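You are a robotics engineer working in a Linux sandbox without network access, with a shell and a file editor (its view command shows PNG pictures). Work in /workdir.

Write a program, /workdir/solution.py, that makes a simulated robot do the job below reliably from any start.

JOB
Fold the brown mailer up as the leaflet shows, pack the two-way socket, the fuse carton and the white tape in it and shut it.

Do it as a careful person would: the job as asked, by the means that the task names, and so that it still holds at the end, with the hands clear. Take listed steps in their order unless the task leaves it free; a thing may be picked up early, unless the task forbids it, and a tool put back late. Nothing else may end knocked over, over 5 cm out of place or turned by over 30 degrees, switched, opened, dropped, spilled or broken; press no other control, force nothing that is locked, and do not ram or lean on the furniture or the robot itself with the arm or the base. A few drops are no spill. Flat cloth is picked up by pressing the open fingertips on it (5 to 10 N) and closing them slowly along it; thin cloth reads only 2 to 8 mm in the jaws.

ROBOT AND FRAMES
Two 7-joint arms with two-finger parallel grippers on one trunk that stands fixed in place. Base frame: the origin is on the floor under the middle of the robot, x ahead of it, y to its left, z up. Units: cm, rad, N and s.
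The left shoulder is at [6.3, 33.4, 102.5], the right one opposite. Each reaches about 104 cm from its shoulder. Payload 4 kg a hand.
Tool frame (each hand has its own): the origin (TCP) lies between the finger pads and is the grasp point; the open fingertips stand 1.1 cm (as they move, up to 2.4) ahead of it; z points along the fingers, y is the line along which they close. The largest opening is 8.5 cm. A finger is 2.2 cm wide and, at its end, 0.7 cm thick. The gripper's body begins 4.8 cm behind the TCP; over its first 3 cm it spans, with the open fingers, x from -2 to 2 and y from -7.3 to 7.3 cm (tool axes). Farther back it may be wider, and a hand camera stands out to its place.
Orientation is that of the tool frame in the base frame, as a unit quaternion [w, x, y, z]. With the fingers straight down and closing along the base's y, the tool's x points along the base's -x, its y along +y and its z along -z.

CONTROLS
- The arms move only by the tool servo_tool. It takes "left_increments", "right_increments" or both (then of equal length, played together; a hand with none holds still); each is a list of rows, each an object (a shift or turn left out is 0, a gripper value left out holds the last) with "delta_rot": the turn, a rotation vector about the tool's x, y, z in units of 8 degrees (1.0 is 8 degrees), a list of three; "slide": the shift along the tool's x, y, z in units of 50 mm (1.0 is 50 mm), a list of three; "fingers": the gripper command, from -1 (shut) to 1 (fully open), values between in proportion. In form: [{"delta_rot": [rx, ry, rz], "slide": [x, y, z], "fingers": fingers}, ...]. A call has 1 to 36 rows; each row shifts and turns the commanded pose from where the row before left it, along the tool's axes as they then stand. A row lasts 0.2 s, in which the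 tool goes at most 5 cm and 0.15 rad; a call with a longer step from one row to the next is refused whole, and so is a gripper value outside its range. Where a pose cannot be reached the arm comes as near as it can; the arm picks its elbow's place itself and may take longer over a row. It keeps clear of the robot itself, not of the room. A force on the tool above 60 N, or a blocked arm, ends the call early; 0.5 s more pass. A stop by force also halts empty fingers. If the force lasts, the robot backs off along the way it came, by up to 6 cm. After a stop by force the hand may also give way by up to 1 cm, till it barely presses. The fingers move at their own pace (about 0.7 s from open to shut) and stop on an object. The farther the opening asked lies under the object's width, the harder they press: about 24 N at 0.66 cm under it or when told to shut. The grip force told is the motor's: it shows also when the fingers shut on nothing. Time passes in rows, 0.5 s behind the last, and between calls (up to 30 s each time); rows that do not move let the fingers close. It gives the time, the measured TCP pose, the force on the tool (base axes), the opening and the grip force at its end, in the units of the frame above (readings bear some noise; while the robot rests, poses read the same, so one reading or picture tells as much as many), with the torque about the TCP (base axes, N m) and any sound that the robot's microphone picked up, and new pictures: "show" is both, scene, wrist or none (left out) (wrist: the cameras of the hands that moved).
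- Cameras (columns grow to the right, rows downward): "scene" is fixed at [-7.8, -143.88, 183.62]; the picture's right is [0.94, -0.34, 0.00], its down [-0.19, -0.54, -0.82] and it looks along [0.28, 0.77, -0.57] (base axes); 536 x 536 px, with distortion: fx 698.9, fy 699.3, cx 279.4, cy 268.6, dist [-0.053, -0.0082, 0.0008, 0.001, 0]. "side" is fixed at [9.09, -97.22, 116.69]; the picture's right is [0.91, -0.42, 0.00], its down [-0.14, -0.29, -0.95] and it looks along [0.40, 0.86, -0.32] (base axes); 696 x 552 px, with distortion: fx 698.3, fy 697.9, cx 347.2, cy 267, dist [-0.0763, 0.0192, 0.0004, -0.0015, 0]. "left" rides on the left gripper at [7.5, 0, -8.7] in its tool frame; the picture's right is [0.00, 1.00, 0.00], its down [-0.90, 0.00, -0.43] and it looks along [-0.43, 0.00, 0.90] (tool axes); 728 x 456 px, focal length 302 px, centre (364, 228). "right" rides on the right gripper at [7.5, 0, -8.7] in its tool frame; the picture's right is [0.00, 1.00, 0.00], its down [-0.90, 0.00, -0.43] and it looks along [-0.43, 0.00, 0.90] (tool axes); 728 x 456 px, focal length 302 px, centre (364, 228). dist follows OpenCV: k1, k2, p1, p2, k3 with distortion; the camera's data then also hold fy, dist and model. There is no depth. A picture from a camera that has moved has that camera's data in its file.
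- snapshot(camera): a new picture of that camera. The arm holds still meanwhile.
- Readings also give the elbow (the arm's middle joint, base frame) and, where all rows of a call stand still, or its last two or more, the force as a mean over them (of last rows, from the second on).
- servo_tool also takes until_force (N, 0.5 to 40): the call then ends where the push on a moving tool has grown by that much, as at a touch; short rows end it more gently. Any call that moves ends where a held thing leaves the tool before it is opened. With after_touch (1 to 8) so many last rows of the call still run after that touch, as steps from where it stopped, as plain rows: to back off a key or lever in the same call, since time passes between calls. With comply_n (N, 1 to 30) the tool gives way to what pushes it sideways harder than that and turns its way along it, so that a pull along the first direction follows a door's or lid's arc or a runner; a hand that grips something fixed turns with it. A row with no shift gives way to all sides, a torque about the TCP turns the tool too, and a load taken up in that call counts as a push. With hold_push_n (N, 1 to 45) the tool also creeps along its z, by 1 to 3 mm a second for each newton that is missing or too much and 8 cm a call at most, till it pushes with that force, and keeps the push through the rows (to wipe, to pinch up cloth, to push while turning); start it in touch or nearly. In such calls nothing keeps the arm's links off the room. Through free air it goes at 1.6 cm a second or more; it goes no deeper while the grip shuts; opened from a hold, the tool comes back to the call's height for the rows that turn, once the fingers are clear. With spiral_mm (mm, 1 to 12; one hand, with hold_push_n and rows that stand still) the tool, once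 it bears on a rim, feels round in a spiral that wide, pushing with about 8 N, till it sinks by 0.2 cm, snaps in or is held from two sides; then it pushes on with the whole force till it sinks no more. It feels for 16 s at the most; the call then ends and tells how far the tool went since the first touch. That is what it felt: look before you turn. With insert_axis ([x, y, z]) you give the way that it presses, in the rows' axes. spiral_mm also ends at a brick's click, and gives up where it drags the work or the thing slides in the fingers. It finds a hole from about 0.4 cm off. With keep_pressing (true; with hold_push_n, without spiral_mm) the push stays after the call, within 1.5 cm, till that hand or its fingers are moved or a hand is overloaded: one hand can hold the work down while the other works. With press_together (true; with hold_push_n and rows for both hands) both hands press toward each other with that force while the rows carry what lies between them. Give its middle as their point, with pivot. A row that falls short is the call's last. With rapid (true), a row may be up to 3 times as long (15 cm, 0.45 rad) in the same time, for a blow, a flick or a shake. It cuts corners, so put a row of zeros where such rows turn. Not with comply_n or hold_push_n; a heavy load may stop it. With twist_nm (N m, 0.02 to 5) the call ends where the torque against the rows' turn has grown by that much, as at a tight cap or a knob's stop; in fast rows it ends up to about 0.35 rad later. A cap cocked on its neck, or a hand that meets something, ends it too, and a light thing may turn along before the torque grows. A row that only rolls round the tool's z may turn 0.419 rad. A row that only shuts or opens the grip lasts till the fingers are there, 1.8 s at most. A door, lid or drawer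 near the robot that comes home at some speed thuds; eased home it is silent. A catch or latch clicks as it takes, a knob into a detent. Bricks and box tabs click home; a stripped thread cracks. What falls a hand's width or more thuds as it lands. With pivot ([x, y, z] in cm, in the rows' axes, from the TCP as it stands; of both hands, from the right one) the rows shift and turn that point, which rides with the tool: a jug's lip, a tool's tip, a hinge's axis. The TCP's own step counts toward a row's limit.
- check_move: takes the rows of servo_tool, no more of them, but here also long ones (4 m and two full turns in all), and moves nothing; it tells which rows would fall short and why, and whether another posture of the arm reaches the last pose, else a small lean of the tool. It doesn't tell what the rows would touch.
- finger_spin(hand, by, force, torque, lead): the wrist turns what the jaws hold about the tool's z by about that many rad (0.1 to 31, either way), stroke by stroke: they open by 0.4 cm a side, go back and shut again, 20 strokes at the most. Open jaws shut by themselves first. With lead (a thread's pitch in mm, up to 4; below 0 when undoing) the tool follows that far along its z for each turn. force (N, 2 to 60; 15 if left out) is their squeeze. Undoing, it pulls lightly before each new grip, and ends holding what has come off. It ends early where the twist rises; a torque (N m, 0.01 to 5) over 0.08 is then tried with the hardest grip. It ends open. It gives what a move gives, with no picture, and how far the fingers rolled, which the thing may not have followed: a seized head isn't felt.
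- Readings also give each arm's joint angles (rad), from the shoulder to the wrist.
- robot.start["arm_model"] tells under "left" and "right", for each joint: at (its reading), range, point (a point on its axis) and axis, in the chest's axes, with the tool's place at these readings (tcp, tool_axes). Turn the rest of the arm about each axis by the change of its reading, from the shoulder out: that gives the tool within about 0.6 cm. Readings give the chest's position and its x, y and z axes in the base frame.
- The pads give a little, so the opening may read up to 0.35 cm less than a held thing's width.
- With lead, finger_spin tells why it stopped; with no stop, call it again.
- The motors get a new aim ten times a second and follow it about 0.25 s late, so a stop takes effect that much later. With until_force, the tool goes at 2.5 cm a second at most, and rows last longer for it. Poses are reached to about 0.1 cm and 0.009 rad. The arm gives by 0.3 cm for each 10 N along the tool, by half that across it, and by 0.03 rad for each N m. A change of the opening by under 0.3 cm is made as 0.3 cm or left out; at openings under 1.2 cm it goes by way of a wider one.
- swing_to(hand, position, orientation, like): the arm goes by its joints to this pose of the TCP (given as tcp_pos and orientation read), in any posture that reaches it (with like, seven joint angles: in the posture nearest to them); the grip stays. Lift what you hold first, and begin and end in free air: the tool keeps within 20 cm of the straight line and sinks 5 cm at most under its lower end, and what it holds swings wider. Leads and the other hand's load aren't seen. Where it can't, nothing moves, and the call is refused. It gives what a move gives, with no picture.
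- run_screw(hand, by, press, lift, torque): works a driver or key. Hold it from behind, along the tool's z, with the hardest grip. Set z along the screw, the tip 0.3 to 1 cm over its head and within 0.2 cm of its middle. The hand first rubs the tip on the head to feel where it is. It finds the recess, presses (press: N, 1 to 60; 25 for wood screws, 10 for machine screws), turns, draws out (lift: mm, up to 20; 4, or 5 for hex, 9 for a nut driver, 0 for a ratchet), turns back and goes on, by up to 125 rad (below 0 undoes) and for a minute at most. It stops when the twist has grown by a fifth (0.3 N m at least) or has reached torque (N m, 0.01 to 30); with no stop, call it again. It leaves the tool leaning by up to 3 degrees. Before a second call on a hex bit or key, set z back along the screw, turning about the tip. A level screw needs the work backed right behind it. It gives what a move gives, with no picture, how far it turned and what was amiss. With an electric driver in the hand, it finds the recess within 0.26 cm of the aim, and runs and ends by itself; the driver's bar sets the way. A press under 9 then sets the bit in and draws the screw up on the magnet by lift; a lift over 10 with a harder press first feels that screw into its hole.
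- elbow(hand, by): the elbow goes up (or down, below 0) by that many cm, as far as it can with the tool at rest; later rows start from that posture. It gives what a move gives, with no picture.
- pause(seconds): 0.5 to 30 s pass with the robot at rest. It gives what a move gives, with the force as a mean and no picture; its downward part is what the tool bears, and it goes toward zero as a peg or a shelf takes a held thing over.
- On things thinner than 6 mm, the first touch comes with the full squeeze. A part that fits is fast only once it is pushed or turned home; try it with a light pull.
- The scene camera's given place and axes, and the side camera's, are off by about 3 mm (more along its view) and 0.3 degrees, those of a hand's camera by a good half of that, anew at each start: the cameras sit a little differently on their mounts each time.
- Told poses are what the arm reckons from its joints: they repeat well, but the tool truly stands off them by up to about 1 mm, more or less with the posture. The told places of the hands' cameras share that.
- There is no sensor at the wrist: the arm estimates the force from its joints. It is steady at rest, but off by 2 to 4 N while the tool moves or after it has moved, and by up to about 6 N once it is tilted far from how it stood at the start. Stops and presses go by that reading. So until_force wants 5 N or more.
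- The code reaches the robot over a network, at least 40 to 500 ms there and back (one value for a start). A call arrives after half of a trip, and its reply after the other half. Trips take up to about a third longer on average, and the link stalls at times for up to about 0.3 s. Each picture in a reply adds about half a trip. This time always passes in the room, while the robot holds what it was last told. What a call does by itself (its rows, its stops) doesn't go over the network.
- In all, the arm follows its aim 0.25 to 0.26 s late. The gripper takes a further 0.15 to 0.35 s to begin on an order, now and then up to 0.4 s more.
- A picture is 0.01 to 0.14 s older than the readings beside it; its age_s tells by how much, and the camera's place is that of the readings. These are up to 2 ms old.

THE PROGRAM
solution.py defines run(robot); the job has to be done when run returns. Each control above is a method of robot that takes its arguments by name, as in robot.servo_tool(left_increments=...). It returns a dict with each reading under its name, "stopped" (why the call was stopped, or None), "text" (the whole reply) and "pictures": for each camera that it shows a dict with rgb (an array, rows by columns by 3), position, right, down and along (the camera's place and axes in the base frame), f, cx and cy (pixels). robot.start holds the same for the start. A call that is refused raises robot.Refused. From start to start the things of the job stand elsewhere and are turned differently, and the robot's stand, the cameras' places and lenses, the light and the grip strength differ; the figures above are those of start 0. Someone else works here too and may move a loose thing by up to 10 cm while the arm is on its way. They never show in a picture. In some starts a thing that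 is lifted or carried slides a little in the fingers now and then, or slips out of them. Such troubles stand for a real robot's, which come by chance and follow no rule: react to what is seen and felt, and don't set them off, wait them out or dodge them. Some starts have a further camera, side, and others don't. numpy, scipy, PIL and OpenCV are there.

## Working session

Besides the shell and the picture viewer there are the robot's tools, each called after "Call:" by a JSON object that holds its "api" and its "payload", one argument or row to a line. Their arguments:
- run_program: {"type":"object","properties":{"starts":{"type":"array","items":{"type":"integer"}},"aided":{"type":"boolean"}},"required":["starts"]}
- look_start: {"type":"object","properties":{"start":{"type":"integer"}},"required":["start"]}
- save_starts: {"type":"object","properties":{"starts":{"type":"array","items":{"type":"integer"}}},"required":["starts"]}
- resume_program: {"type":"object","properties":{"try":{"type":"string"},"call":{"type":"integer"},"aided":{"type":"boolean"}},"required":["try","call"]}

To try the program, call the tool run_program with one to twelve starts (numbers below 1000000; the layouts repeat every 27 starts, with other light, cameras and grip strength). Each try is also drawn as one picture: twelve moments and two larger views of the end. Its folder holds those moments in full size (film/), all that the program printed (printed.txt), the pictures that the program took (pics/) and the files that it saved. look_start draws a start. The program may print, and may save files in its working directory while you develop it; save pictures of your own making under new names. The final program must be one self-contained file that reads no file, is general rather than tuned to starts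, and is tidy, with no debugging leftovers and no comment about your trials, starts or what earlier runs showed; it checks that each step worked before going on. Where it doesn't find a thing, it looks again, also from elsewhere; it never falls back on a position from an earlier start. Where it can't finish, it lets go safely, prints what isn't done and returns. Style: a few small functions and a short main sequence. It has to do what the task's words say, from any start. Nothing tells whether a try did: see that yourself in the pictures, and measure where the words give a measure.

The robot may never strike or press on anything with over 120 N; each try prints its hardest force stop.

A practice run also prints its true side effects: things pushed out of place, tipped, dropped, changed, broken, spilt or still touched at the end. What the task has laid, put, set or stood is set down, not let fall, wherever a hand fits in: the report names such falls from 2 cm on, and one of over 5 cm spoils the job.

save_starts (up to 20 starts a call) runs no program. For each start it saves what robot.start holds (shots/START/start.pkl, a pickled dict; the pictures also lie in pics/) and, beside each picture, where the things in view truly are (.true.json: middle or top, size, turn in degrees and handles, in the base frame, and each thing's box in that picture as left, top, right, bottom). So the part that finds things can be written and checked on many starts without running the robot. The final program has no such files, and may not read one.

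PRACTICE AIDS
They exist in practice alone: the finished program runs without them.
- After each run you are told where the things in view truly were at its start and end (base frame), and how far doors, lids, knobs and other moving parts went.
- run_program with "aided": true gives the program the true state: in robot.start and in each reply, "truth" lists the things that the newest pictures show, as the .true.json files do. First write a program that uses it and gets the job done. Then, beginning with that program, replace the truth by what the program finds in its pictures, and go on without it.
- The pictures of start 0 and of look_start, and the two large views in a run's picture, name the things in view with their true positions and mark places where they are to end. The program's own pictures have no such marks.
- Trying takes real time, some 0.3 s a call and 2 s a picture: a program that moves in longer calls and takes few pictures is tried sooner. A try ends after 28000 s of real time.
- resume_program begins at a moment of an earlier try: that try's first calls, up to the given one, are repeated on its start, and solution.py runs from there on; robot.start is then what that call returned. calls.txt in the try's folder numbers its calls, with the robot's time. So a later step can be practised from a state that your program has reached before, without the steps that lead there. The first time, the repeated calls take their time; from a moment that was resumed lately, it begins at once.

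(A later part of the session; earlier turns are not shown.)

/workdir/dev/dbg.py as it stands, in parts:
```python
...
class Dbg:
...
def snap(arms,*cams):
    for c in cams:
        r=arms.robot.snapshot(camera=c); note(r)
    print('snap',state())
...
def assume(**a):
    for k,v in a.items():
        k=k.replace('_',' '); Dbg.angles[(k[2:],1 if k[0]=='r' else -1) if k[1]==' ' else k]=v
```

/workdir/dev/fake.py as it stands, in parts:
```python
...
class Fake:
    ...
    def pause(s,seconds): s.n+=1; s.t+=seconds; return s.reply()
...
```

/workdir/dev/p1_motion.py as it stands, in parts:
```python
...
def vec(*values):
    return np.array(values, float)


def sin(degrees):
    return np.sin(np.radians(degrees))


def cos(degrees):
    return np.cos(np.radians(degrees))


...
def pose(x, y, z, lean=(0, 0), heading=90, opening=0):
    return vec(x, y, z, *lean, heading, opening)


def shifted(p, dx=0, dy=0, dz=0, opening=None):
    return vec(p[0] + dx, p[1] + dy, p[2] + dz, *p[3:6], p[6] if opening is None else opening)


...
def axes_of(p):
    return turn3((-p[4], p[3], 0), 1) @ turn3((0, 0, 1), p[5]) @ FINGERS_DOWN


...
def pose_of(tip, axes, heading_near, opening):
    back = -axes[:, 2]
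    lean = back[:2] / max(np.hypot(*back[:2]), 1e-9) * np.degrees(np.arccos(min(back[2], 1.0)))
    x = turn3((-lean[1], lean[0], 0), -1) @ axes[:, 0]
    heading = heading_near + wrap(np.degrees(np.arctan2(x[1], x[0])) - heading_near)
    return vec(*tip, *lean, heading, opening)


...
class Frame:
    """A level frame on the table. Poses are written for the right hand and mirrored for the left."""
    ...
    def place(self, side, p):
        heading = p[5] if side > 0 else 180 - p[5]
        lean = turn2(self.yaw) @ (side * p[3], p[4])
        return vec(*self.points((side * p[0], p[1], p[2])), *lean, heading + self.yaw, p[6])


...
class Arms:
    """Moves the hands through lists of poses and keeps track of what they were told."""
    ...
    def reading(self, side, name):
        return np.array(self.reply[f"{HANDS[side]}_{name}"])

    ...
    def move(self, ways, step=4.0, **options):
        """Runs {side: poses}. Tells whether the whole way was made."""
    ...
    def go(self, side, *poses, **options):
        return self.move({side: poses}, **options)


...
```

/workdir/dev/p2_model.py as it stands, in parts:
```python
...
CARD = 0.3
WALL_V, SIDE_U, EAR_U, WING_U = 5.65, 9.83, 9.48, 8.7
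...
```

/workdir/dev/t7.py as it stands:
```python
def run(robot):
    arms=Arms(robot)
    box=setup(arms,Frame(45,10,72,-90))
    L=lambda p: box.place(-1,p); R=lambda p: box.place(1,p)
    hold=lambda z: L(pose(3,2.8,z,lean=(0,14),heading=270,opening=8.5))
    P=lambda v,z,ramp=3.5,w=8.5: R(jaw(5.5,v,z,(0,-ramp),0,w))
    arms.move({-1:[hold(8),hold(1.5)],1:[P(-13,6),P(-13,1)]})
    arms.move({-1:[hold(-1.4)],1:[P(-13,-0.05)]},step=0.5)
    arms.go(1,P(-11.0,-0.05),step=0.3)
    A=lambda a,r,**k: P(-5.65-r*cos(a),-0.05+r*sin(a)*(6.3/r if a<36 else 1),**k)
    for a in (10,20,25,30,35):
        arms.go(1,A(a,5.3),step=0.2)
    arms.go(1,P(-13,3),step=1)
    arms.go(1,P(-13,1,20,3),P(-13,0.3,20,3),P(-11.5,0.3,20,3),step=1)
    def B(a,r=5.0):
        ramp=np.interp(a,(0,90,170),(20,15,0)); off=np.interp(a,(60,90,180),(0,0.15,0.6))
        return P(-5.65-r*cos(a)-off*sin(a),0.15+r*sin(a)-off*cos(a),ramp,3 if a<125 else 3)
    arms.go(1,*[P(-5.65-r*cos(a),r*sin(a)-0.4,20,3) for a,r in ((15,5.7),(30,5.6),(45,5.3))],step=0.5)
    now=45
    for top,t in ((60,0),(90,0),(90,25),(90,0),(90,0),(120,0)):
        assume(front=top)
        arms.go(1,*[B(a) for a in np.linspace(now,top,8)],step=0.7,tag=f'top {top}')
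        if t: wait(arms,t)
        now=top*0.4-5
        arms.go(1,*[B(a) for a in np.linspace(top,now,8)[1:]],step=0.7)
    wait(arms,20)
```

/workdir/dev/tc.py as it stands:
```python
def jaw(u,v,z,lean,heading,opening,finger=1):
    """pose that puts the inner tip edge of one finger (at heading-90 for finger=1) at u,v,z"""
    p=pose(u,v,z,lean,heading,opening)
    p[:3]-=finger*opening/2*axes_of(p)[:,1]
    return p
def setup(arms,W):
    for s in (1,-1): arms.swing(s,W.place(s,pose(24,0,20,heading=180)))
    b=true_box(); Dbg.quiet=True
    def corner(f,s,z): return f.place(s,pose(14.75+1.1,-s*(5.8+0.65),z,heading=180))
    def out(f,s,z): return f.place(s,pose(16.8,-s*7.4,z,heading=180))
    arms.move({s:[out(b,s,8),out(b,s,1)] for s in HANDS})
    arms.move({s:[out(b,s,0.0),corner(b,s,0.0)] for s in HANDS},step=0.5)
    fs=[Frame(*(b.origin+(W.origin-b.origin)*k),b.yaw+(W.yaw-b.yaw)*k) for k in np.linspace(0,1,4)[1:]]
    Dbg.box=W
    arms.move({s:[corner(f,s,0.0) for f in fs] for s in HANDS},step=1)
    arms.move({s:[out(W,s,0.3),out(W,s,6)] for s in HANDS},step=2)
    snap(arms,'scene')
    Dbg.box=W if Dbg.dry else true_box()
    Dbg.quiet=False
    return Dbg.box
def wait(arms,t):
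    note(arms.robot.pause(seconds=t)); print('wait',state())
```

Call:
{"api": "resume_program", "payload": {
  "try": "019_start1",
  "call": 7,
  "aided": true
}}

```text
start 1: the program ran to its end; ended at 146 s after 25 calls; force stops 0; side effects: order box is still touched; picture: runs/021_start1/film.png
truly, at the start (base frame, cm): brown mailer middle [47.3, 12.1, 72.2], turned -94.0 degrees; two-way socket middle [40.6, -16.3, 73.0], turned 0.0 degrees; brown mailer inside top [47.7, 12.0, 72.3], turned -94.0 degrees; fuse carton middle [57.7, -16.8, 72.9], turned 133.0 degrees; white tape middle [58.2, 37.5, 72.9], turned 35.0 degrees; brown mailer left inner wall middle [48.5, 31.9, 72.2], turned to -0.0 degrees (shut 90.0, open 0.0); brown mailer left wall top middle [48.3, 28.5, 72.2], turned to -0.0 degrees (shut 90.0, open 0.0); brown mailer left outer wall middle [48.1, 25.0, 72.2], turned to 0.0 degrees (shut 90.0, open 0.0); brown mailer left back ear middle [56.7, 23.5, 72.2], turned to -0.0 degrees (shut 90.0, open 0.0); brown mailer right inner wall middle [46.1, -7.8, 72.2], turned to -0.0 degrees (shut 90.0, open 0.0); brown mailer left front ear middle [39.4, 24.6, 72.2], turned to -0.0 degrees (shut 90.0, open 0.0); brown mailer right wall top middle [46.3, -4.4, 72.2], turned to -0.0 degrees (shut 90.0, open 0.0); brown mailer right outer wall middle [46.5, -0.9, 72.2], turned to 0.0 degrees (shut 90.0, open 0.0); brown mailer left lid wing middle [65.4, 22.0, 72.2], turned to -0.0 degrees (shut 90.0, open 0.0); brown mailer right front ear middle [37.9, 0.6, 72.2], turned to -0.0 degrees (shut 90.0, open 0.0); brown mailer right back ear middle [55.2, -0.5, 72.2], turned to -0.0 degrees (shut 90.0, open 0.0)
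truly, at the end (base frame, cm): brown mailer middle [45.5, 9.9, 72.1], turned -89.0 degrees; two-way socket middle [40.6, -16.3, 73.0], turned 0.0 degrees; brown mailer inside top [45.9, 9.9, 72.3], turned -89.0 degrees; fuse carton middle [57.7, -16.8, 72.9], turned 133.0 degrees; white tape middle [58.2, 37.5, 72.9], turned 35.0 degrees; brown mailer back wall middle [54.3, 10.0, 72.2], turned to 0.1 degrees (shut 90.0, open 0.0); brown mailer front wall middle [36.7, 9.8, 72.2], turned to -0.0 degrees (shut 90.0, open 0.0); brown mailer right front ear middle [36.9, -2.2, 72.2], turned to 0.1 degrees (shut 90.0, open 0.0); brown mailer left outer wall middle [45.3, 22.9, 72.2], turned to 0.1 degrees (shut 90.0, open 0.0); brown mailer left back ear middle [54.0, 22.0, 72.2], turned to 0.2 degrees (shut 90.0, open 0.0); brown mailer right outer wall middle [45.6, -3.1, 72.2], turned to 0.2 degrees (shut 90.0, open 0.0); brown mailer left wall top middle [45.3, 26.4, 72.2], turned to -0.0 degrees (shut 90.0, open 0.0); brown mailer lid middle [62.9, 10.1, 72.2], turned to -0.1 degrees (shut 90.0, open 0.0); brown mailer left front ear middle [36.7, 21.8, 72.2], turned to 0.0 degrees (shut 90.0, open 0.0); brown mailer right wall top middle [45.7, -6.6, 72.2], turned to -0.0 degrees (shut 90.0, open 0.0); brown mailer right back ear middle [54.3, -2.0, 72.2], turned to 0.2 degrees (shut 90.0, open 0.0)
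truly, parts that move: brown mailer left inner wall turns from 90 (shut) to 0 (open) degrees: -0 at the start, -0 to -0 on the way, 0 at the end; brown mailer left wall top turns from 90 (shut) to 0 (open) degrees: -0 at the start, -0 to -0 on the way, -0 at the end; brown mailer left outer wall turns from 90 (shut) to 0 (open) degrees: 0 at the start, 0 to 0.1 on the way, 0.1 at the end; brown mailer left back ear turns from 90 (shut) to 0 (open) degrees: -0 at the start, -0 to 0.2 on the way, 0.2 at the end; brown mailer right inner wall turns from 90 (shut) to 0 (open) degrees: -0 at the start, -0 to -0 on the way, -0 at the end; brown mailer left front ear turns from 90 (shut) to 0 (open) degrees: -0 at the start, -0 to -0 on the way, 0 at the end; brown mailer right wall top turns from 90 (shut) to 0 (open) degrees: -0 at the start, -0 to -0 on the way, -0 at the end; brown mailer right outer wall turns from 90 (shut) to 0 (open) degrees: 0 at the start, 0 to 0.3 on the way, 0.2 at the end
#8  l e(0.01,0.05,-0.05) F(-1,-0,1) r e(-0.01,0.00,-0.02) F(1,1,2) M(0.0,0.0) y0 
#9  l e(0.11,0.04,1.79) F(-6,-10,38) r e(-0.03,-0.04,0.05) F(1,0,1) M(0.0,0.1) y0 
#10  r e(0.07,-0.58,-0.01) F(3,-10,1) M(0.1,0.2) y1 
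#11  r e(0.15,-0.54,-0.25) F(4,-7,-4) M(0.1,0.3) y1 fw=8
#12  r e(0.03,0.01,-0.05) F(1,-1,-1) M(0.1,0.3) y1 
#13  r e(0.03,0.04,-0.03) F(-0,-1,-2) M(0.1,0.4) y1 
#14  r e(0.05,0.02,0.02) F(-1,-1,-2) M(0.1,0.4) y1 
#15  r e(-0.03,-0.02,0.03) F(-1,-1,-2) M(0.1,0.4) y1 
#16  r e(-0.05,-0.00,0.09) F(0,2,-0) M(0.1,0.4) y1 
#17  r e(0.00,-0.01,0.01) F(-1,-1,1) w3.04 M(0.1,0.4) y1 
#18  r e(-0.06,-0.00,0.03) F(-0,-1,-1) w3.04 M(0.1,0.4) y1 
#19 top 60 r e(-0.02,-0.06,0.04) F(-0,-1,-1) w3.04 M(0.1,0.4) y1 
#20  r e(-0.02,0.01,0.07) F(-0,-0,-0) w3.04 M(0.1,0.4) y1 
#21 top 90 r e(-0.09,0.04,-0.01) F(1,-0,-0) w3.04 M(0.1,0.4) y1 
#22  r e(-0.07,-0.01,0.03) F(0,1,1) w3.04 M(0.1,0.4) y1 
#23 top 90 r e(-0.09,0.01,0.06) F(-1,-0,2) w3.04 M(0.1,0.4) y1 
wait M(0.1,0.4) y1 
#25  r e(-0.04,-0.02,0.02) F(1,1,0) w3.04 M(0.1,0.4) y1 
#26 top 90 r e(-0.04,0.04,-0.02) F(-1,0,0) w3.04 M(0.1,0.4) y1 
#27  r e(-0.02,-0.00,0.07) F(1,2,2) w3.04 M(0.1,0.4) y1 
#28 top 90 r e(-0.09,0.03,0.05) F(1,-0,-0) w3.04 M(0.1,0.4) y1 
#29  r e(-0.05,0.09,-0.04) F(-0,1,1) w3.04 M(0.1,0.4) y1 
#30 top 120 r e(-0.05,0.01,0.05) F(-0,-0,-0) w3.04 M(0.1,0.4) y1 
#31  r e(-0.02,0.07,-0.02) F(1,1,-0) w3.04 M(0.1,0.5) y1 
wait M(0.1,0.5) y1
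```

```bash
cd /workdir; python3 - <<'E'
s=open('dev/t7.py').read()
s=s.replace("arms.go(1,P(-11.0,-0.05),step=0.3)","arms.go(1,P(-10.3,-0.05),step=0.4)")
s=s.replace("""    for a in (10,20,25,30,35):
        arms.go(1,A(a,5.3),step=0.2)""","""    for a in (10,20,30,38):
        arms.go(1,*[P(-5.65-6.3*cos(b)+1.65,-0.05+6.3*sin(b)) for b in (a-5,a)],step=0.25)""")
open('dev/t7.py','w').write(s)
E
R="'021_start1',9" dev/mk p1_motion.py p2_model.py dbg.py tc.py t7.py
```

```text
(no output)
```

Call:
{"api": "resume_program", "payload": {
  "try": "021_start1",
  "call": 9,
  "aided": true
}}

```text
start 1: the program ran to its end; ended at 145 s after 22 calls; force stops 0; side effects: order box is still touched; picture: runs/022_start1/film.png
truly, at the start (base frame, cm): brown mailer middle [47.3, 12.1, 72.2], turned -94.0 degrees; two-way socket middle [40.6, -16.3, 73.0], turned 0.0 degrees; brown mailer inside top [47.7, 12.0, 72.3], turned -94.0 degrees; fuse carton middle [57.7, -16.8, 72.9], turned 133.0 degrees; white tape middle [58.2, 37.5, 72.9], turned 35.0 degrees; brown mailer left inner wall middle [48.5, 31.9, 72.2], turned to -0.0 degrees (shut 90.0, open 0.0); brown mailer left wall top middle [48.3, 28.5, 72.2], turned to -0.0 degrees (shut 90.0, open 0.0); brown mailer left outer wall middle [48.1, 25.0, 72.2], turned to 0.0 degrees (shut 90.0, open 0.0); brown mailer left back ear middle [56.7, 23.5, 72.2], turned to -0.0 degrees (shut 90.0, open 0.0); brown mailer right inner wall middle [46.1, -7.8, 72.2], turned to -0.0 degrees (shut 90.0, open 0.0); brown mailer left front ear middle [39.4, 24.6, 72.2], turned to -0.0 degrees (shut 90.0, open 0.0); brown mailer right wall top middle [46.3, -4.4, 72.2], turned to -0.0 degrees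 (shut 90.0, open 0.0); brown mailer right outer wall middle [46.5, -0.9, 72.2], turned to 0.0 degrees (shut 90.0, open 0.0); brown mailer left lid wing middle [65.4, 22.0, 72.2], turned to -0.0 degrees (shut 90.0, open 0.0); brown mailer right front ear middle [37.9, 0.6, 72.2], turned to -0.0 degrees (shut 90.0, open 0.0); brown mailer right back ear middle [55.2, -0.5, 72.2], turned to -0.0 degrees (shut 90.0, open 0.0)
truly, at the end (base frame, cm): brown mailer middle [45.7, 9.8, 72.1], turned -88.0 degrees; two-way socket middle [40.6, -16.3, 73.0], turned 0.0 degrees; brown mailer inside top [46.1, 9.8, 72.3], turned -88.0 degrees; fuse carton middle [57.7, -16.8, 72.9], turned 133.0 degrees; white tape middle [58.2, 37.5, 72.9], turned 35.0 degrees; brown mailer back wall middle [54.6, 10.1, 72.2], turned to 0.1 degrees (shut 90.0, open 0.0); brown mailer front wall middle [37.0, 9.5, 72.2], turned to 0.2 degrees (shut 90.0, open 0.0); brown mailer right front ear middle [37.5, -2.5, 72.2], turned to 0.2 degrees (shut 90.0, open 0.0); brown mailer left outer wall middle [45.3, 22.8, 72.2], turned to 0.1 degrees (shut 90.0, open 0.0); brown mailer left back ear middle [54.0, 22.1, 72.2], turned to 0.2 degrees (shut 90.0, open 0.0); brown mailer right outer wall middle [46.2, -3.2, 72.2], turned to 0.6 degrees (shut 90.0, open 0.0); brown mailer left wall top middle [45.2, 26.3, 72.2], turned to -0.0 degrees (shut 90.0, open 0.0); brown mailer left front ear middle [36.7, 21.5, 72.2], turned to 0.0 degrees (shut 90.0, open 0.0); brown mailer lid middle [63.2, 10.4, 72.2], turned to -0.1 degrees (shut 90.0, open 0.0); brown mailer right back ear middle [54.8, -1.9, 72.2], turned to 0.3 degrees (shut 90.0, open 0.0); brown mailer right wall top middle [46.3, -6.7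, 72.2], turned to -0.0 degrees (shut 90.0, open 0.0)
truly, parts that move: brown mailer left inner wall turns from 90 (shut) to 0 (open) degrees: -0 at the start, -0 to -0 on the way, 0 at the end; brown mailer left wall top turns from 90 (shut) to 0 (open) degrees: -0 at the start, -0 to -0 on the way, -0 at the end; brown mailer left outer wall turns from 90 (shut) to 0 (open) degrees: 0 at the start, 0 to 0.1 on the way, 0.1 at the end; brown mailer left back ear turns from 90 (shut) to 0 (open) degrees: -0 at the start, -0 to 0.2 on the way, 0.2 at the end; brown mailer right inner wall turns from 90 (shut) to 0 (open) degrees: -0 at the start, -0 to -0 on the way, -0 at the end; brown mailer left front ear turns from 90 (shut) to 0 (open) degrees: -0 at the start, -0 to -0 on the way, 0 at the end; brown mailer right wall top turns from 90 (shut) to 0 (open) degrees: -0 at the start, -0 to -0 on the way, -0 at the end; brown mailer right outer wall turns from 90 (shut) to 0 (open) degrees: 0 at the start, 0 to 0.7 on the way, 0.6 at the end
#10  r e(0.21,-0.79,-0.01) F(5,-12,0) M(0.1,0.6) y2 
#11  r e(0.26,-0.71,-0.26) F(6,-10,-3) M(0.1,0.7) y2 fw=8
#12  r e(-0.02,-0.07,0.08) F(1,-1,-1) M(0.1,0.7) y2 
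#13  r e(-0.01,-0.04,0.09) F(-0,-0,-1) M(0.1,0.7) y2 
#14  r e(0.02,-0.04,0.06) F(-0,-1,-1) M(0.1,0.7) y2 
#15  r e(0.02,-0.13,0.05) F(1,2,1) M(0.1,0.7) y2 
#16  r e(-0.02,-0.09,0.02) F(-1,-1,0) w3.04 M(0.1,0.7) y2 
#17  r e(-0.01,-0.08,0.00) F(-1,-1,-2) w3.04 M(0.1,0.7) y2 
#18 top 60 r e(-0.01,-0.05,0.09) F(-0,-1,-2) w3.04 M(0.1,0.7) y2 
#19  r e(-0.03,-0.10,0.04) F(0,0,0) w3.04 M(0.1,0.7) y2 
#20 top 90 r e(-0.03,-0.10,-0.01) F(0,1,0) w3.04 M(0.1,0.7) y2 
#21  r e(0.00,-0.10,-0.01) F(2,2,1) w3.04 M(0.2,0.7) y2 
#22 top 90 r e(-0.01,-0.12,0.03) F(0,-0,-1) w3.04 M(0.2,0.7) y2 
wait M(0.2,0.7) y2 
#24  r e(-0.02,-0.10,0.03) F(2,2,1) w3.04 M(0.2,0.7) y2 
#25 top 90 r e(0.03,-0.12,-0.01) F(0,0,0) w3.04 M(0.2,0.7) y2 
#26  r e(-0.02,-0.08,-0.01) F(1,2,2) w3.04 M(0.2,0.7) y2 
#27 top 90 r e(0.03,-0.13,0.01) F(2,-0,0) w3.04 M(0.2,0.7) y2 
#28  r e(-0.02,-0.13,0.05) F(-0,1,0) w3.04 M(0.2,0.7) y2 
#29 top 120 r e(-0.00,-0.13,0.02) F(-0,-2,1) w3.04 M(0.2,0.7) y2 
#30  r e(0.05,-0.08,0.04) F(0,1,1) w3.04 M(0.2,0.7) y2 
wait M(0.2,0.7) y2
```

```bash
cd /workdir; cat > dev/t7.py <<'E'
def run(robot):
    arms=Arms(robot)
    box=setup(arms,Frame(45,10,72,-90))
    L=lambda p: box.place(-1,p); R=lambda p: box.place(1,p)
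    hold=lambda z,du=0,dv=0: L(pose(-1+du,3.3+dv,z,lean=(0,14),heading=90,opening=8.5))
    P=lambda v,z,ramp=3.5,w=8.5: R(jaw(3,v,z,(0,-ramp),0,w))
    arms.move({-1:[hold(8),hold(1.5)],1:[P(-13,6),P(-13,1)]})
    arms.move({-1:[hold(0.3),hold(-1.4,0.3,-0.7)],1:[P(-13,0.5),P(-13,-0.05)]},step=0.5)
    arms.go(1,P(-10.8,-0.05),step=0.4)
    for a in (10,20,30,38):
        arms.go(1,*[P(-5.65-6.3*cos(b)+1.15,-0.05+6.3*sin(b)) for b in (a-5,a)],step=0.25)
    arms.go(1,P(-13,3),step=1)
    if not Dbg.dry and Dbg.T['front wall']['now']<3: return
    arms.go(1,P(-13,1,20,3),P(-13,0.3,20,3),P(-11.5,0.3,20,3),step=1)
    def B(a,r=5.0):
        ramp=np.interp(a,(0,90,170),(20,15,15)); off=np.interp(a,(60,90,180),(0,0.15,0.3))
        return P(-5.65-r*cos(a)-off*sin(a),0.15+r*sin(a)-off*cos(a),ramp,3 if a<110 else 0)
    arms.go(1,*[P(-5.65-r*cos(a),r*sin(a)-0.4,20,3) for a,r in ((15,5.7),(30,5.6),(45,5.3))],step=0.5)
    now=45
    for top,t in ((90,0),(90,25),(90,0),(130,0),(170,0),(178,10)):
        assume(front=top)
        arms.go(1,*[B(a) for a in np.linspace(now,top,12)],step=0.7,tag=f'top {top}')
        if t: wait(arms,t)
        now=top*0.4-5
        arms.go(1,*[B(a) for a in np.linspace(top,now,12)[1:]],step=0.7)
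    wait(arms,20)
E
R="'021_start1',7" dev/mk p1_motion.py p2_model.py dbg.py tc.py t7.py; python3 dev/fake.py 1 | tail -22
```

```text
#10  HANDS:1.6(l.base/r.coup-) 
#11  HANDS:1.3(l.base/r.coup-) 
#12  HANDS:0.9(l.base/r.coup-) 
#13  HANDS:0.4(l.base/r.coup-) 
#14  HANDS:0.0(l.base/r.fing-) 
#15  HANDS:0.8(l.base/r.coup-) 
#18 top 90 r/front:-0.1(pad-) 
#19  r/front:-0.1(fing-) 
#20 top 90 r/front:-0.1(fing-) 
#22  r/front:-0.1(fing-) 
#23 top 90 r/front:-0.1(fing-) 
#24  r/front:-0.1(fing-) 
#25 top 130 HANDS:1.4(l.wrist/r.driv-) r/front:-0.1(pad-) 
#26  HANDS:1.3(l.wrist/r.coup-) r/front:0.3(pad-) 
#27 top 170 HANDS:0.0(l.base/r.driv-) r/front:0.1(pad+) 
#28  HANDS:0.0(l.base/r.driv-) r/front:0.5(pad+) 
#29 top 178 HANDS:0.0(l.base/r.coup-) 
#31  HANDS:0.0(l.base/r.driv-) 
time 150.0 calls 32
```

Call:
{"api": "resume_program", "payload": {
  "try": "021_start1",
  "call": 7,
  "aided": true
}}

```text
start 1: the program ran to its end; ended at 162 s after 25 calls; force stops 1, the hardest at 63 N; side effects: order box is still touched; order box front is still touched; picture: runs/023_start1/film.png
truly, at the start (base frame, cm): brown mailer middle [47.3, 12.1, 72.2], turned -94.0 degrees; two-way socket middle [40.6, -16.3, 73.0], turned 0.0 degrees; brown mailer inside top [47.7, 12.0, 72.3], turned -94.0 degrees; fuse carton middle [57.7, -16.8, 72.9], turned 133.0 degrees; white tape middle [58.2, 37.5, 72.9], turned 35.0 degrees; brown mailer left inner wall middle [48.5, 31.9, 72.2], turned to -0.0 degrees (shut 90.0, open 0.0); brown mailer left wall top middle [48.3, 28.5, 72.2], turned to -0.0 degrees (shut 90.0, open 0.0); brown mailer left outer wall middle [48.1, 25.0, 72.2], turned to 0.0 degrees (shut 90.0, open 0.0); brown mailer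 left back ear middle [56.7, 23.5, 72.2], turned to -0.0 degrees (shut 90.0, open 0.0); brown mailer right inner wall middle [46.1, -7.8, 72.2], turned to -0.0 degrees (shut 90.0, open 0.0); brown mailer left front ear middle [39.4, 24.6, 72.2], turned to -0.0 degrees (shut 90.0, open 0.0); brown mailer right wall top middle [46.3, -4.4, 72.2], turned to -0.0 degrees (shut 90.0, open 0.0); brown mailer right outer wall middle [46.5, -0.9, 72.2], turned to 0.0 degrees (shut 90.0, open 0.0); brown mailer left lid wing middle [65.4, 22.0, 72.2], turned to -0.0 degrees (shut 90.0, open 0.0); brown mailer right front ear middle [37.9, 0.6, 72.2], turned to -0.0 degrees (shut 90.0, open 0.0); brown mailer right back ear middle [55.2, -0.5, 72.2], turned to -0.0 degrees (shut 90.0, open 0.0)
truly, at the end (base frame, cm): brown mailer middle [44.9, 10.1, 72.1], turned -90.0 degrees; two-way socket middle [40.6, -16.3, 73.0], turned 0.0 degrees; brown mailer inside top [45.3, 10.1, 72.3], turned -90.0 degrees; fuse carton middle [57.7, -16.8, 72.9], turned 133.0 degrees; white tape middle [58.2, 37.5, 72.9], turned 35.0 degrees; brown mailer front wall middle [41.5, 10.1, 74.3], turned to 136.1 degrees (shut 90.0, open 0.0); brown mailer back wall middle [53.7, 10.1, 72.2], turned to 0.0 degrees (shut 90.0, open 0.0); brown mailer right front ear middle [41.2, -1.9, 74.4], turned to -5.5 degrees (shut 90.0, open 0.0); brown mailer right outer wall middle [44.9, -2.9, 72.2], turned to 0.2 degrees (shut 90.0, open 0.0); brown mailer right back ear middle [53.6, -1.9, 72.2], turned to 0.3 degrees (shut 90.0, open 0.0); brown mailer lid middle [62.3, 10.1, 72.2], turned to -0.0 degrees (shut 90.0, open 0.0); brown mailer left back ear middle [53.6, 22.1, 72.2], turned to 0.2 degrees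 (shut 90.0, open 0.0); brown mailer left outer wall middle [44.9, 23.1, 72.2], turned to 0.0 degrees (shut 90.0, open 0.0); brown mailer right wall top middle [44.9, -6.4, 72.2], turned to -0.1 degrees (shut 90.0, open 0.0); brown mailer left front ear middle [41.3, 22.1, 74.4], turned to -5.5 degrees (shut 90.0, open 0.0); brown mailer right lid wing middle [62.4, -0.9, 72.2], turned to 0.0 degrees (shut 90.0, open 0.0)
truly, parts that move: brown mailer left inner wall turns from 90 (shut) to 0 (open) degrees: -0 at the start, -0 to -0 on the way, 0 at the end; brown mailer left wall top turns from 90 (shut) to 0 (open) degrees: -0 at the start, -0 to -0 on the way, 0 at the end; brown mailer left outer wall turns from 90 (shut) to 0 (open) degrees: 0 at the start, 0 to 0.1 on the way, 0 at the end; brown mailer left back ear turns from 90 (shut) to 0 (open) degrees: -0 at the start, -0 to 0.2 on the way, 0.2 at the end; brown mailer right inner wall turns from 90 (shut) to 0 (open) degrees: -0 at the start, -0 to -0 on the way, -0 at the end; brown mailer left front ear turns from 90 (shut) to 0 (open) degrees: -0 at the start, -5.9 to -0 on the way, -5.5 at the end; brown mailer right wall top turns from 90 (shut) to 0 (open) degrees: -0 at the start, -0.1 to -0 on the way, -0.1 at the end; brown mailer right outer wall turns from 90 (shut) to 0 (open) degrees: 0 at the start, 0 to 0.2 on the way, 0.2 at the end
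#8  l e(0.05,0.01,0.10) F(-1,0,0) r e(0.02,0.02,0.03) F(1,0,0) M(0.0,0.0) y0 
#9  l e(0.29,0.69,1.80) F(-1,0,33) r e(0.00,0.00,0.04) F(1,1,2) M(0.0,0.0) y0 
#10  r e(-0.00,-1.01,-0.04) F(2,-14,3) M(0.0,0.1) y0 
#11  r e(0.01,-1.01,-0.28) F(1,-13,-2) M(0.0,0.1) y0 fw=8
#12  r e(0.03,-1.00,-0.32) F(2,-14,-2) M(0.0,0.1) y0 fw=17
#13  r e(0.03,-0.97,-0.20) F(1,-14,1) M(0.0,0.1) y0 fw=29
#14  r e(0.03,-1.21,-0.50) F(0,-16,-4) M(0.0,0.1) y0 fw=33
#15  r e(0.05,0.03,-0.01) F(1,1,1) M(0.0,0.1) y0 fw=12
#16  r e(-0.03,-0.00,0.01) F(-1,-0,0) w3.04 M(0.0,0.1) y0 fw=12
#17  r e(-0.00,-0.35,0.08) F(-1,-7,-1) w3.15 M(0.0,0.1) y0 fw=43
#18 top 90 r e(-0.01,-0.18,0.13) F(1,-5,3) w3.12 M(0.0,0.1) y0 fw=85
#19  r e(0.02,0.00,-0.01) F(0,1,1) w3.04 M(0.0,0.1) y0 fw=42
#20 top 90 r e(0.03,-0.15,0.08) F(2,-6,2) w3.12 M(0.0,0.1) y0 fw=85
wait M(0.0,0.2) y0 fw=86
#22  r e(0.05,-0.03,0.04) F(0,0,-0) w3.04 M(0.0,0.2) y0 fw=49
#23 top 90 r e(0.02,-0.12,-0.00) F(0,-4,-2) w3.12 M(0.0,0.2) y0 fw=86
#24  r e(0.00,-0.05,-0.01) F(0,3,0) w3.04 M(0.0,0.1) y0 fw=49
#25 top 130 r e(-0.02,0.03,0.73) F(2,-4,12) w0.87 M(0.0,0.2) y0 fw=119
#26  r e(0.01,0.01,-0.02) F(0,2,1) w3.04 M(0.0,0.2) y0 fw=61
#27 top 170 r e(-0.02,-0.39,2.52) F(17,-26,48) w1.01 M(0.0,0.2) y0 fw=138 lfe=-5 rfe=-5
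#28  r e(0.01,0.02,0.01) F(0,1,1) w2.96 M(0.0,0.2) y0 fw=75
  !! ['stopped in row 24 (right hand): the force on the tool passed its limit at 63 N (the readings are from after the stop) (hand on the other arm); the commanded pose is now the measured one']
#29 top 178 r e(-0.02,-0.57,3.39) F(2,-3,7) w1.01 M(-0.1,0.3) y0 fw=135
wait M(-0.1,0.3) y0 fw=135 lfe=-2 rfe=-2
  !! ['stopped in row 12 (right hand): the held thing left the tool; the commanded pose is now the measured one']
#31  r e(-0.03,3.92,-1.22) F(1,-0,1) M(-0.1,-0.1) y0 fw=136 lfe=-6 rfe=-6
wait M(-0.1,-0.1) y0 fw=136 lfe=-6 rfe=-6
```

```bash
cd /workdir; python3 - <<'E'
s=open('dev/t7.py').read()
s=s.replace("((90,0),(90,25),(90,0),(130,0),(170,0),(178,10))","((90,0),(90,25),(90,0))")
s=s.replace("    wait(arms,20)\n","""    def D(a,r=5.2,u=7.5): return R(jaw(u,-5.65-r*cos(a)-0.15*sin(a),0.15+r*sin(a)-0.15*cos(a),(0,-22),0,3))
    arms.go(1,D(now))
    for top,t in ((118,0),(118,10),(118,20),(118,30),(118,60),(118,120)):
        assume(front=top)
        arms.go(1,*[D(a) for a in np.linspace(now,top,8)],step=1.5,tag=f'top {top} for {t}')
        while t>0: robot.pause(seconds=min(t,30)); t-=30
        now=52
        arms.go(1,*[D(a) for a in np.linspace(top,now,8)[1:]],step=1.5)
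    wait(arms,30);wait(arms,30)
""")
open('dev/t7.py','w').write(s)
E
R="'023_start1',24" dev/mk p1_motion.py p2_model.py dbg.py tc.py t7.py; python3 dev/fake.py 1 | tail -12
```

```text
#27  r/front:0.7(pad-) 
#28 top 118 for 10 r/front:0.0(pad+) HANDS:2.2(l.base/r.fing-) r/rfrontear:0.8(pad+) 
#30  r/front:0.7(pad-) 
#31 top 118 for 20 r/front:0.0(pad+) HANDS:2.2(l.base/r.fing-) r/rfrontear:0.8(pad+) 
#33  r/front:0.7(pad-) 
#34 top 118 for 30 r/front:0.0(pad+) HANDS:2.2(l.base/r.fing-) r/rfrontear:0.8(pad+) 
#36  r/front:0.7(pad-) 
#37 top 118 for 60 r/front:0.0(pad+) HANDS:2.2(l.base/r.fing-) r/rfrontear:0.8(pad+) 
#40  r/front:0.7(pad-) 
#41 top 118 for 120 r/front:0.0(pad+) HANDS:2.2(l.base/r.fing-) r/rfrontear:0.8(pad+) 
#46  r/front:0.7(pad-) 
time 417.1 calls 48
```

Call:
{"api": "resume_program", "payload": {
  "try": "023_start1",
  "call": 24,
  "aided": true
}}

```text
start 1: the program ran to its end; ended at 442 s after 24 calls; force stops 0; side effects: order box is still touched; picture: runs/024_start1/film.png
truly, at the start (base frame, cm): brown mailer middle [47.3, 12.1, 72.2], turned -94.0 degrees; two-way socket middle [40.6, -16.3, 73.0], turned 0.0 degrees; brown mailer inside top [47.7, 12.0, 72.3], turned -94.0 degrees; fuse carton middle [57.7, -16.8, 72.9], turned 133.0 degrees; white tape middle [58.2, 37.5, 72.9], turned 35.0 degrees; brown mailer left inner wall middle [48.5, 31.9, 72.2], turned to -0.0 degrees (shut 90.0, open 0.0); brown mailer left wall top middle [48.3, 28.5, 72.2], turned to -0.0 degrees (shut 90.0, open 0.0); brown mailer left outer wall middle [48.1, 25.0, 72.2], turned to 0.0 degrees (shut 90.0, open 0.0); brown mailer left back ear middle [56.7, 23.5, 72.2], turned to -0.0 degrees (shut 90.0, open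 0.0); brown mailer right inner wall middle [46.1, -7.8, 72.2], turned to -0.0 degrees (shut 90.0, open 0.0); brown mailer left front ear middle [39.4, 24.6, 72.2], turned to -0.0 degrees (shut 90.0, open 0.0); brown mailer right wall top middle [46.3, -4.4, 72.2], turned to -0.0 degrees (shut 90.0, open 0.0); brown mailer right outer wall middle [46.5, -0.9, 72.2], turned to 0.0 degrees (shut 90.0, open 0.0); brown mailer left lid wing middle [65.4, 22.0, 72.2], turned to -0.0 degrees (shut 90.0, open 0.0); brown mailer right front ear middle [37.9, 0.6, 72.2], turned to -0.0 degrees (shut 90.0, open 0.0); brown mailer right back ear middle [55.2, -0.5, 72.2], turned to -0.0 degrees (shut 90.0, open 0.0)
truly, at the end (base frame, cm): brown mailer middle [45.1, 9.9, 72.1], turned -90.0 degrees; two-way socket middle [40.6, -16.3, 73.0], turned 0.0 degrees; brown mailer inside top [45.5, 9.9, 72.3], turned -90.0 degrees; fuse carton middle [57.7, -16.8, 72.9], turned 133.0 degrees; white tape middle [58.2, 37.5, 72.9], turned 35.0 degrees; brown mailer back wall middle [54.0, 10.0, 72.2], turned to 0.1 degrees (shut 90.0, open 0.0); brown mailer right front ear middle [38.4, -2.1, 74.9], turned to 0.0 degrees (shut 90.0, open 0.0); brown mailer front wall middle [38.3, 9.9, 75.0], turned to 66.8 degrees (shut 90.0, open 0.0); brown mailer right back ear middle [53.9, -2.0, 72.2], turned to 0.1 degrees (shut 90.0, open 0.0); brown mailer right outer wall middle [45.2, -3.1, 72.2], turned to 0.1 degrees (shut 90.0, open 0.0); brown mailer left back ear middle [53.7, 22.0, 72.2], turned to 0.2 degrees (shut 90.0, open 0.0); brown mailer lid middle [62.6, 10.0, 72.2], turned to -0.1 degrees (shut 90.0, open 0.0); brown mailer right wall top middle [45.2, -6.6, 72.2], turned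 to -0.1 degrees (shut 90.0, open 0.0); brown mailer left outer wall middle [45.1, 22.9, 72.2], turned to 0.0 degrees (shut 90.0, open 0.0); brown mailer left front ear middle [38.2, 21.9, 74.9], turned to 0.0 degrees (shut 90.0, open 0.0); brown mailer right inner wall middle [45.3, -10.0, 72.2], turned to -0.0 degrees (shut 90.0, open 0.0)
truly, parts that move: brown mailer left inner wall turns from 90 (shut) to 0 (open) degrees: -0 at the start, -0 to -0 on the way, 0 at the end; brown mailer left wall top turns from 90 (shut) to 0 (open) degrees: -0 at the start, -0 to -0 on the way, 0 at the end; brown mailer left outer wall turns from 90 (shut) to 0 (open) degrees: 0 at the start, 0 to 0 on the way, 0 at the end; brown mailer left back ear turns from 90 (shut) to 0 (open) degrees: -0 at the start, -0 to 0.2 on the way, 0.2 at the end; brown mailer right inner wall turns from 90 (shut) to 0 (open) degrees: -0 at the start, -0 to -0 on the way, -0 at the end; brown mailer left front ear turns from 90 (shut) to 0 (open) degrees: -0 at the start, -0 to -0 on the way, 0 at the end; brown mailer right wall top turns from 90 (shut) to 0 (open) degrees: -0 at the start, -0.1 to -0 on the way, -0.1 at the end; brown mailer right outer wall turns from 90 (shut) to 0 (open) degrees: 0 at the start, 0 to 0.1 on the way, 0.1 at the end
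#25  r e(0.04,0.03,0.05) F(-0,1,-1) w3.04 M(0.0,0.1) y0 fw=49
#26 top 118 for 0 r e(0.02,-0.13,0.13) F(0,-4,2) w3.12 M(0.0,0.1) y0 fw=112
#27  r e(0.02,0.02,0.04) F(-0,2,2) w3.04 M(0.0,0.1) y0 fw=57
#28 top 118 for 10 r e(-0.01,-0.05,0.11) F(1,-3,3) w3.08 M(0.0,0.1) y0 fw=113
#30  r e(0.04,0.01,0.03) F(-1,1,-0) w3.04 M(0.0,0.1) y0 fw=66
#31 top 118 for 20 r e(-0.04,-0.06,0.04) F(0,-3,3) w3.08 M(0.0,0.1) y0 fw=114
#33  r e(0.06,-0.03,-0.00) F(-1,2,2) w3.04 M(0.0,0.1) y0 fw=67
#34 top 118 for 30 r e(0.01,-0.01,0.07) F(0,-3,3) w3.08 M(0.0,0.1) y0 fw=114
#36  r e(0.01,0.04,0.02) F(-1,3,1) w3.04 M(0.0,0.1) y0 fw=67
#37 top 118 for 60 r e(-0.04,-0.04,0.07) F(-0,-3,3) w3.08 M(0.0,0.1) y0 fw=114
#40  r e(0.02,-0.01,0.04) F(1,1,1) w3.04 M(0.0,0.2) y0 fw=67
#41 top 118 for 120 r e(-0.05,-0.05,0.08) F(-1,-2,3) w3.08 M(0.0,0.2) y0 fw=114
#46  r e(0.08,-0.02,0.06) F(-0,1,1) w3.04 M(0.1,0.2) y0 fw=67
wait M(0.1,0.1) y0 fw=67
wait M(0.1,0.1) y0 fw=67
```

```bash
cd /workdir; cat > dev/p4_fold.py <<'E'


# ---------------------------------------------------------------- folding

def jaw(u, v, z, lean, heading, opening):
    """The pose that puts the inner tip edge of one finger (the one at heading - 90) on a point."""
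    p = pose(u, v, z, lean, heading, opening)
    p[:3] -= opening / 2 * axes_of(p)[:, 1]
    return p


def aimed(back, closing, heading_near):
    """Lean and heading of a hand whose body lies toward `back` and which closes about along `closing`."""
    z = -vec(*back) / np.linalg.norm(back)
    y = vec(*closing) - z * (z @ closing)
    y /= np.linalg.norm(y)
    p = pose_of(np.zeros(3), np.c_[np.cross(y, z), y, z], heading_near, 0)
    return p[3:5], p[5]


def arc(first, last, step=8):
    return np.linspace(first, last, int(np.ceil(abs(last - first) / step)) + 1)


class Job:
    """The hands, the mailer's frame and the angles at which its creases rest."""

    def __init__(self, robot):
        self.robot, self.arms = robot, Arms(robot)
        self.box, self.angles, self.held = None, {}, {}

    def go(self, side, *poses, **options):
        return self.arms.go(side, *[self.box.place(side, p) for p in poses], **options)

    def wait(self, seconds):
        self.robot.pause(seconds=seconds)

    def hold(self, side, p, depth=1.6, via=()):
        """Presses the card onto the table, without a sideways push."""
        touch = shifted(p, dz=CARD + 1.1 * sin(np.hypot(*p[3:5])))
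        self.go(side, *via, shifted(touch, dz=8), shifted(touch, dz=0.8))
        self.go(side, shifted(touch, dz=-depth), step=0.6)
        push = self.arms.reading(side, "force")
        self.arms.go(side, shifted(self.arms.told[side], *0.06 * push[:2]))
        self.held[side] = touch

    def let_go(self, side, height=8):
        touch = self.held.pop(side)
        self.go(side, touch, shifted(touch, dz=1.5), shifted(touch, dz=height))


def prise_up(job, side, crease, out, width, overlap, angle):
    """Lifts a flat panel's edge by the friction of a pad pushed against it, so that it keeps a gap."""
    way = vec(cos(out), sin(out))

    def pad(reach, z):
        return jaw(*(vec(*crease) + way * reach), z - 0.05, way * 3.5, out + 90, 8.5)
    job.go(side, pad(width + 1, 8), pad(width + 1, 0.8))
    job.go(side, pad(width + 1, 0), pad(width - overlap, 0), step=0.4)
    job.go(side, *[pad(width * cos(a) - overlap, width * sin(a)) for a in arc(0, angle, 5)], step=0.3)
    job.wait(3)
    job.go(side, pad(width * cos(angle) + 0.3, width * sin(angle)), pad(width + 1, width * sin(angle)), step=0.6)


def fold_front(job):
    def pad(a, r=5.2):
        return jaw(7.5, -WALL_V - r * cos(a) - 0.15 * sin(a), 0.15 + r * sin(a) - 0.15 * cos(a), (0, -22), 0, 3)
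    job.hold(-1, pose(1, 3, 0, (0, 22), 90, 8.5))
    prise_up(job, 1, (2.6, -WALL_V), -90, 6.3, 1.15, 33)
    job.angles["front"] = 12
    job.go(1, pad(12, 7.6), pad(3, 7.4))
    job.go(1, pad(3, 6), pad(12, 5.7), pad(26, 5.6), pad(42, 5.3), *map(pad, arc(50, 152)), step=0.7)
    job.angles["front"] = 148
    job.wait(10)
    job.go(1, *map(pad, arc(152, 78)), step=1)
    job.angles["front"] = 89
    job.go(1, shifted(pad(78), dz=4), pose(20, -2, 12, heading=45, opening=8.5))
    job.let_go(-1)


def raise_back(job):
    """Gets a finger under the lid, by way of its wing, and swings lid and back wall up."""
    def under(u, z, lean=58):
        return jaw(u, 18.6, z, (lean, 0), 90, 8.5)

    def carrying(a, u=8.6):
        rise, way = (np.interp(a, (12, 50, 90, 130), y) for y in ((14, 20, 30, 32), (90, 65, 85, 105)))
        lean, heading = aimed((cos(rise), sin(rise) * cos(way), sin(rise) * sin(way)), (0, sin(a), -cos(a)), 90 + a)
        return jaw(u, WALL_V + 12.6 * cos(a), 12.6 * sin(a), lean, heading, 8.5)
    job.hold(-1, pose(6, 18.7, 0, (4, 0), 270), depth=1.4)
    prise_up(job, 1, (WING_U, 18.7), 0, 5.5, 0.65, 34)
    job.angles["wing", 1] = 13
    job.let_go(-1, 10)
    job.hold(-1, pose(2, 0, 0, (0, -20), 270, 8.5), depth=1.1)
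    job.go(1, under(16, 4), under(15.2, 1))
    job.go(1, under(15.2, 0.65), under(13.2, 0.65), under(12, 1.5, 63), carrying(11.5, 10.5), carrying(12), step=0.5)
    job.go(1, *map(carrying, arc(12, 108)), step=1.2)
    job.angles.update(back=106, lid=6)
    job.wait(8)
    job.go(1, *map(carrying, arc(108, 52)), step=1.5)
    job.angles.update(back=60, lid=0)
    job.go(1, carrying(52, 18))


def set_back(job):
    """Bends the back wall far over, so that it springs back to upright."""
    def behind(a, u=7):
        back = [np.interp(a, (55, 90, 130), y) for y in ((0.68, 0.45, 0.1), (0.58, 0.36, 0.1), (0.45, 0.82, 1))]
        lean, heading = aimed(back, (1, 0, 0), 90)
        axes = axes_of(pose(0, 0, 0, lean, heading))
        normal = vec(0, sin(a), -cos(a))
        gap = 0.15 + 1.1 * abs(axes[:, 0] @ normal) + 0.62 * abs(axes[:, 1] @ normal)
        return pose(*(vec(u, WALL_V + 4.9 * cos(a), 0.15 + 4.9 * sin(a)) + gap * normal), lean, heading)
    job.let_go(-1, 10)
    job.hold(-1, pose(20, 0, 0, (6, 0), 360, 8.5))
    job.go(1, behind(48, 22), behind(48, 16))
    job.go(1, behind(48), *map(behind, arc(56, 150)), step=0.8)
    job.angles.update(back=147, lid=2)
    job.wait(10)
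    job.go(1, *map(behind, arc(150, 78)), step=1)
    job.angles.update(back=88, lid=0)
    job.go(1, behind(78, 22))
    job.let_go(-1, 10)
E
cat > dev/t8.py <<'E'
def run(robot):
    job=Job(robot); Dbg.angles=job.angles
    job.box=setup(job.arms,Frame(45,10,72,-90))
    job.arms.move({-1:[job.box.place(-1,pose(20,0,10,heading=90))],1:[job.box.place(1,pose(18,-8,10,heading=0))]})
    fold_front(job)
    raise_back(job)
    set_back(job)
    snap(job.arms,'scene')
E
dev/mk p1_motion.py p2_model.py p4_fold.py dbg.py tc.py t8.py; python3 dev/fake.py 1
```

```text
#14  HANDS:2.0(l.base/r.coup-) 
#17  r/front:0.2(pad-) r/rfrontear:0.8(pad-) 
#18  r/front:0.3(pad-) r/rfrontear:0.9(pad-) HANDS:1.5(l.coup+/r.pad-) 
#19  HANDS:1.3(l.coup+/r.fing-) 
#21  HANDS:1.3(l.coup+/r.fing-) r/front:-0.1(pad+) r/rfrontear:0.7(pad+) 
#29  HANDS:1.9(l.driv-/r.coup-) 
#31  HANDS:2.3(l.driv-/r.coup-) 
#34  l/front:0.0(base) 
#35  l/front:0.0(base) 
#36  l/front:0.0(base) r/table:0.9(coup+) r/rwing:1.0(pad+) 
#37  r/table:0.5(coup+) l/front:0.0(base) r/rwing:-0.1(fing+) 
#38  r/table:0.6(coup+) r/rwing:-0.1(coup+) l/front:0.0(base) 
#40  r/lid:-0.1(pad-) r/rwing:-0.1(pad-) l/front:0.0(base) l/lid:0.9(wrist) l/tuck:0.7(wrist) r/tuck:0.7(pad-) 
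#41  l/front:0.0(base) 
#42  l/front:1.0(base) 
#43  {'l': 'j7=3.05 UNREACHED'}
#44  {'l': 'j7=3.05 UNREACHED'}
#45  {'l': 'j7=3.05 UNREACHED'}
#46  r/table:-0.8(cam) 
#47  r/table:-0.8(cam) r/rbackear:-0.1(fing+) r/back:-0.1(fing+) r/lid:-0.1(pad+) r/rwing:-0.1(knuck-) r/tuck:-0.1(cam) 
#49  r/back:-0.1(pad+) r/lid:0.2(pad+) r/rwing:0.8(fing+) 
#50  r/rbackear:0.8(pad+) 
#51  {'l': 'j6=2.04 UNREACHED'}
time 163.3 calls 52
```

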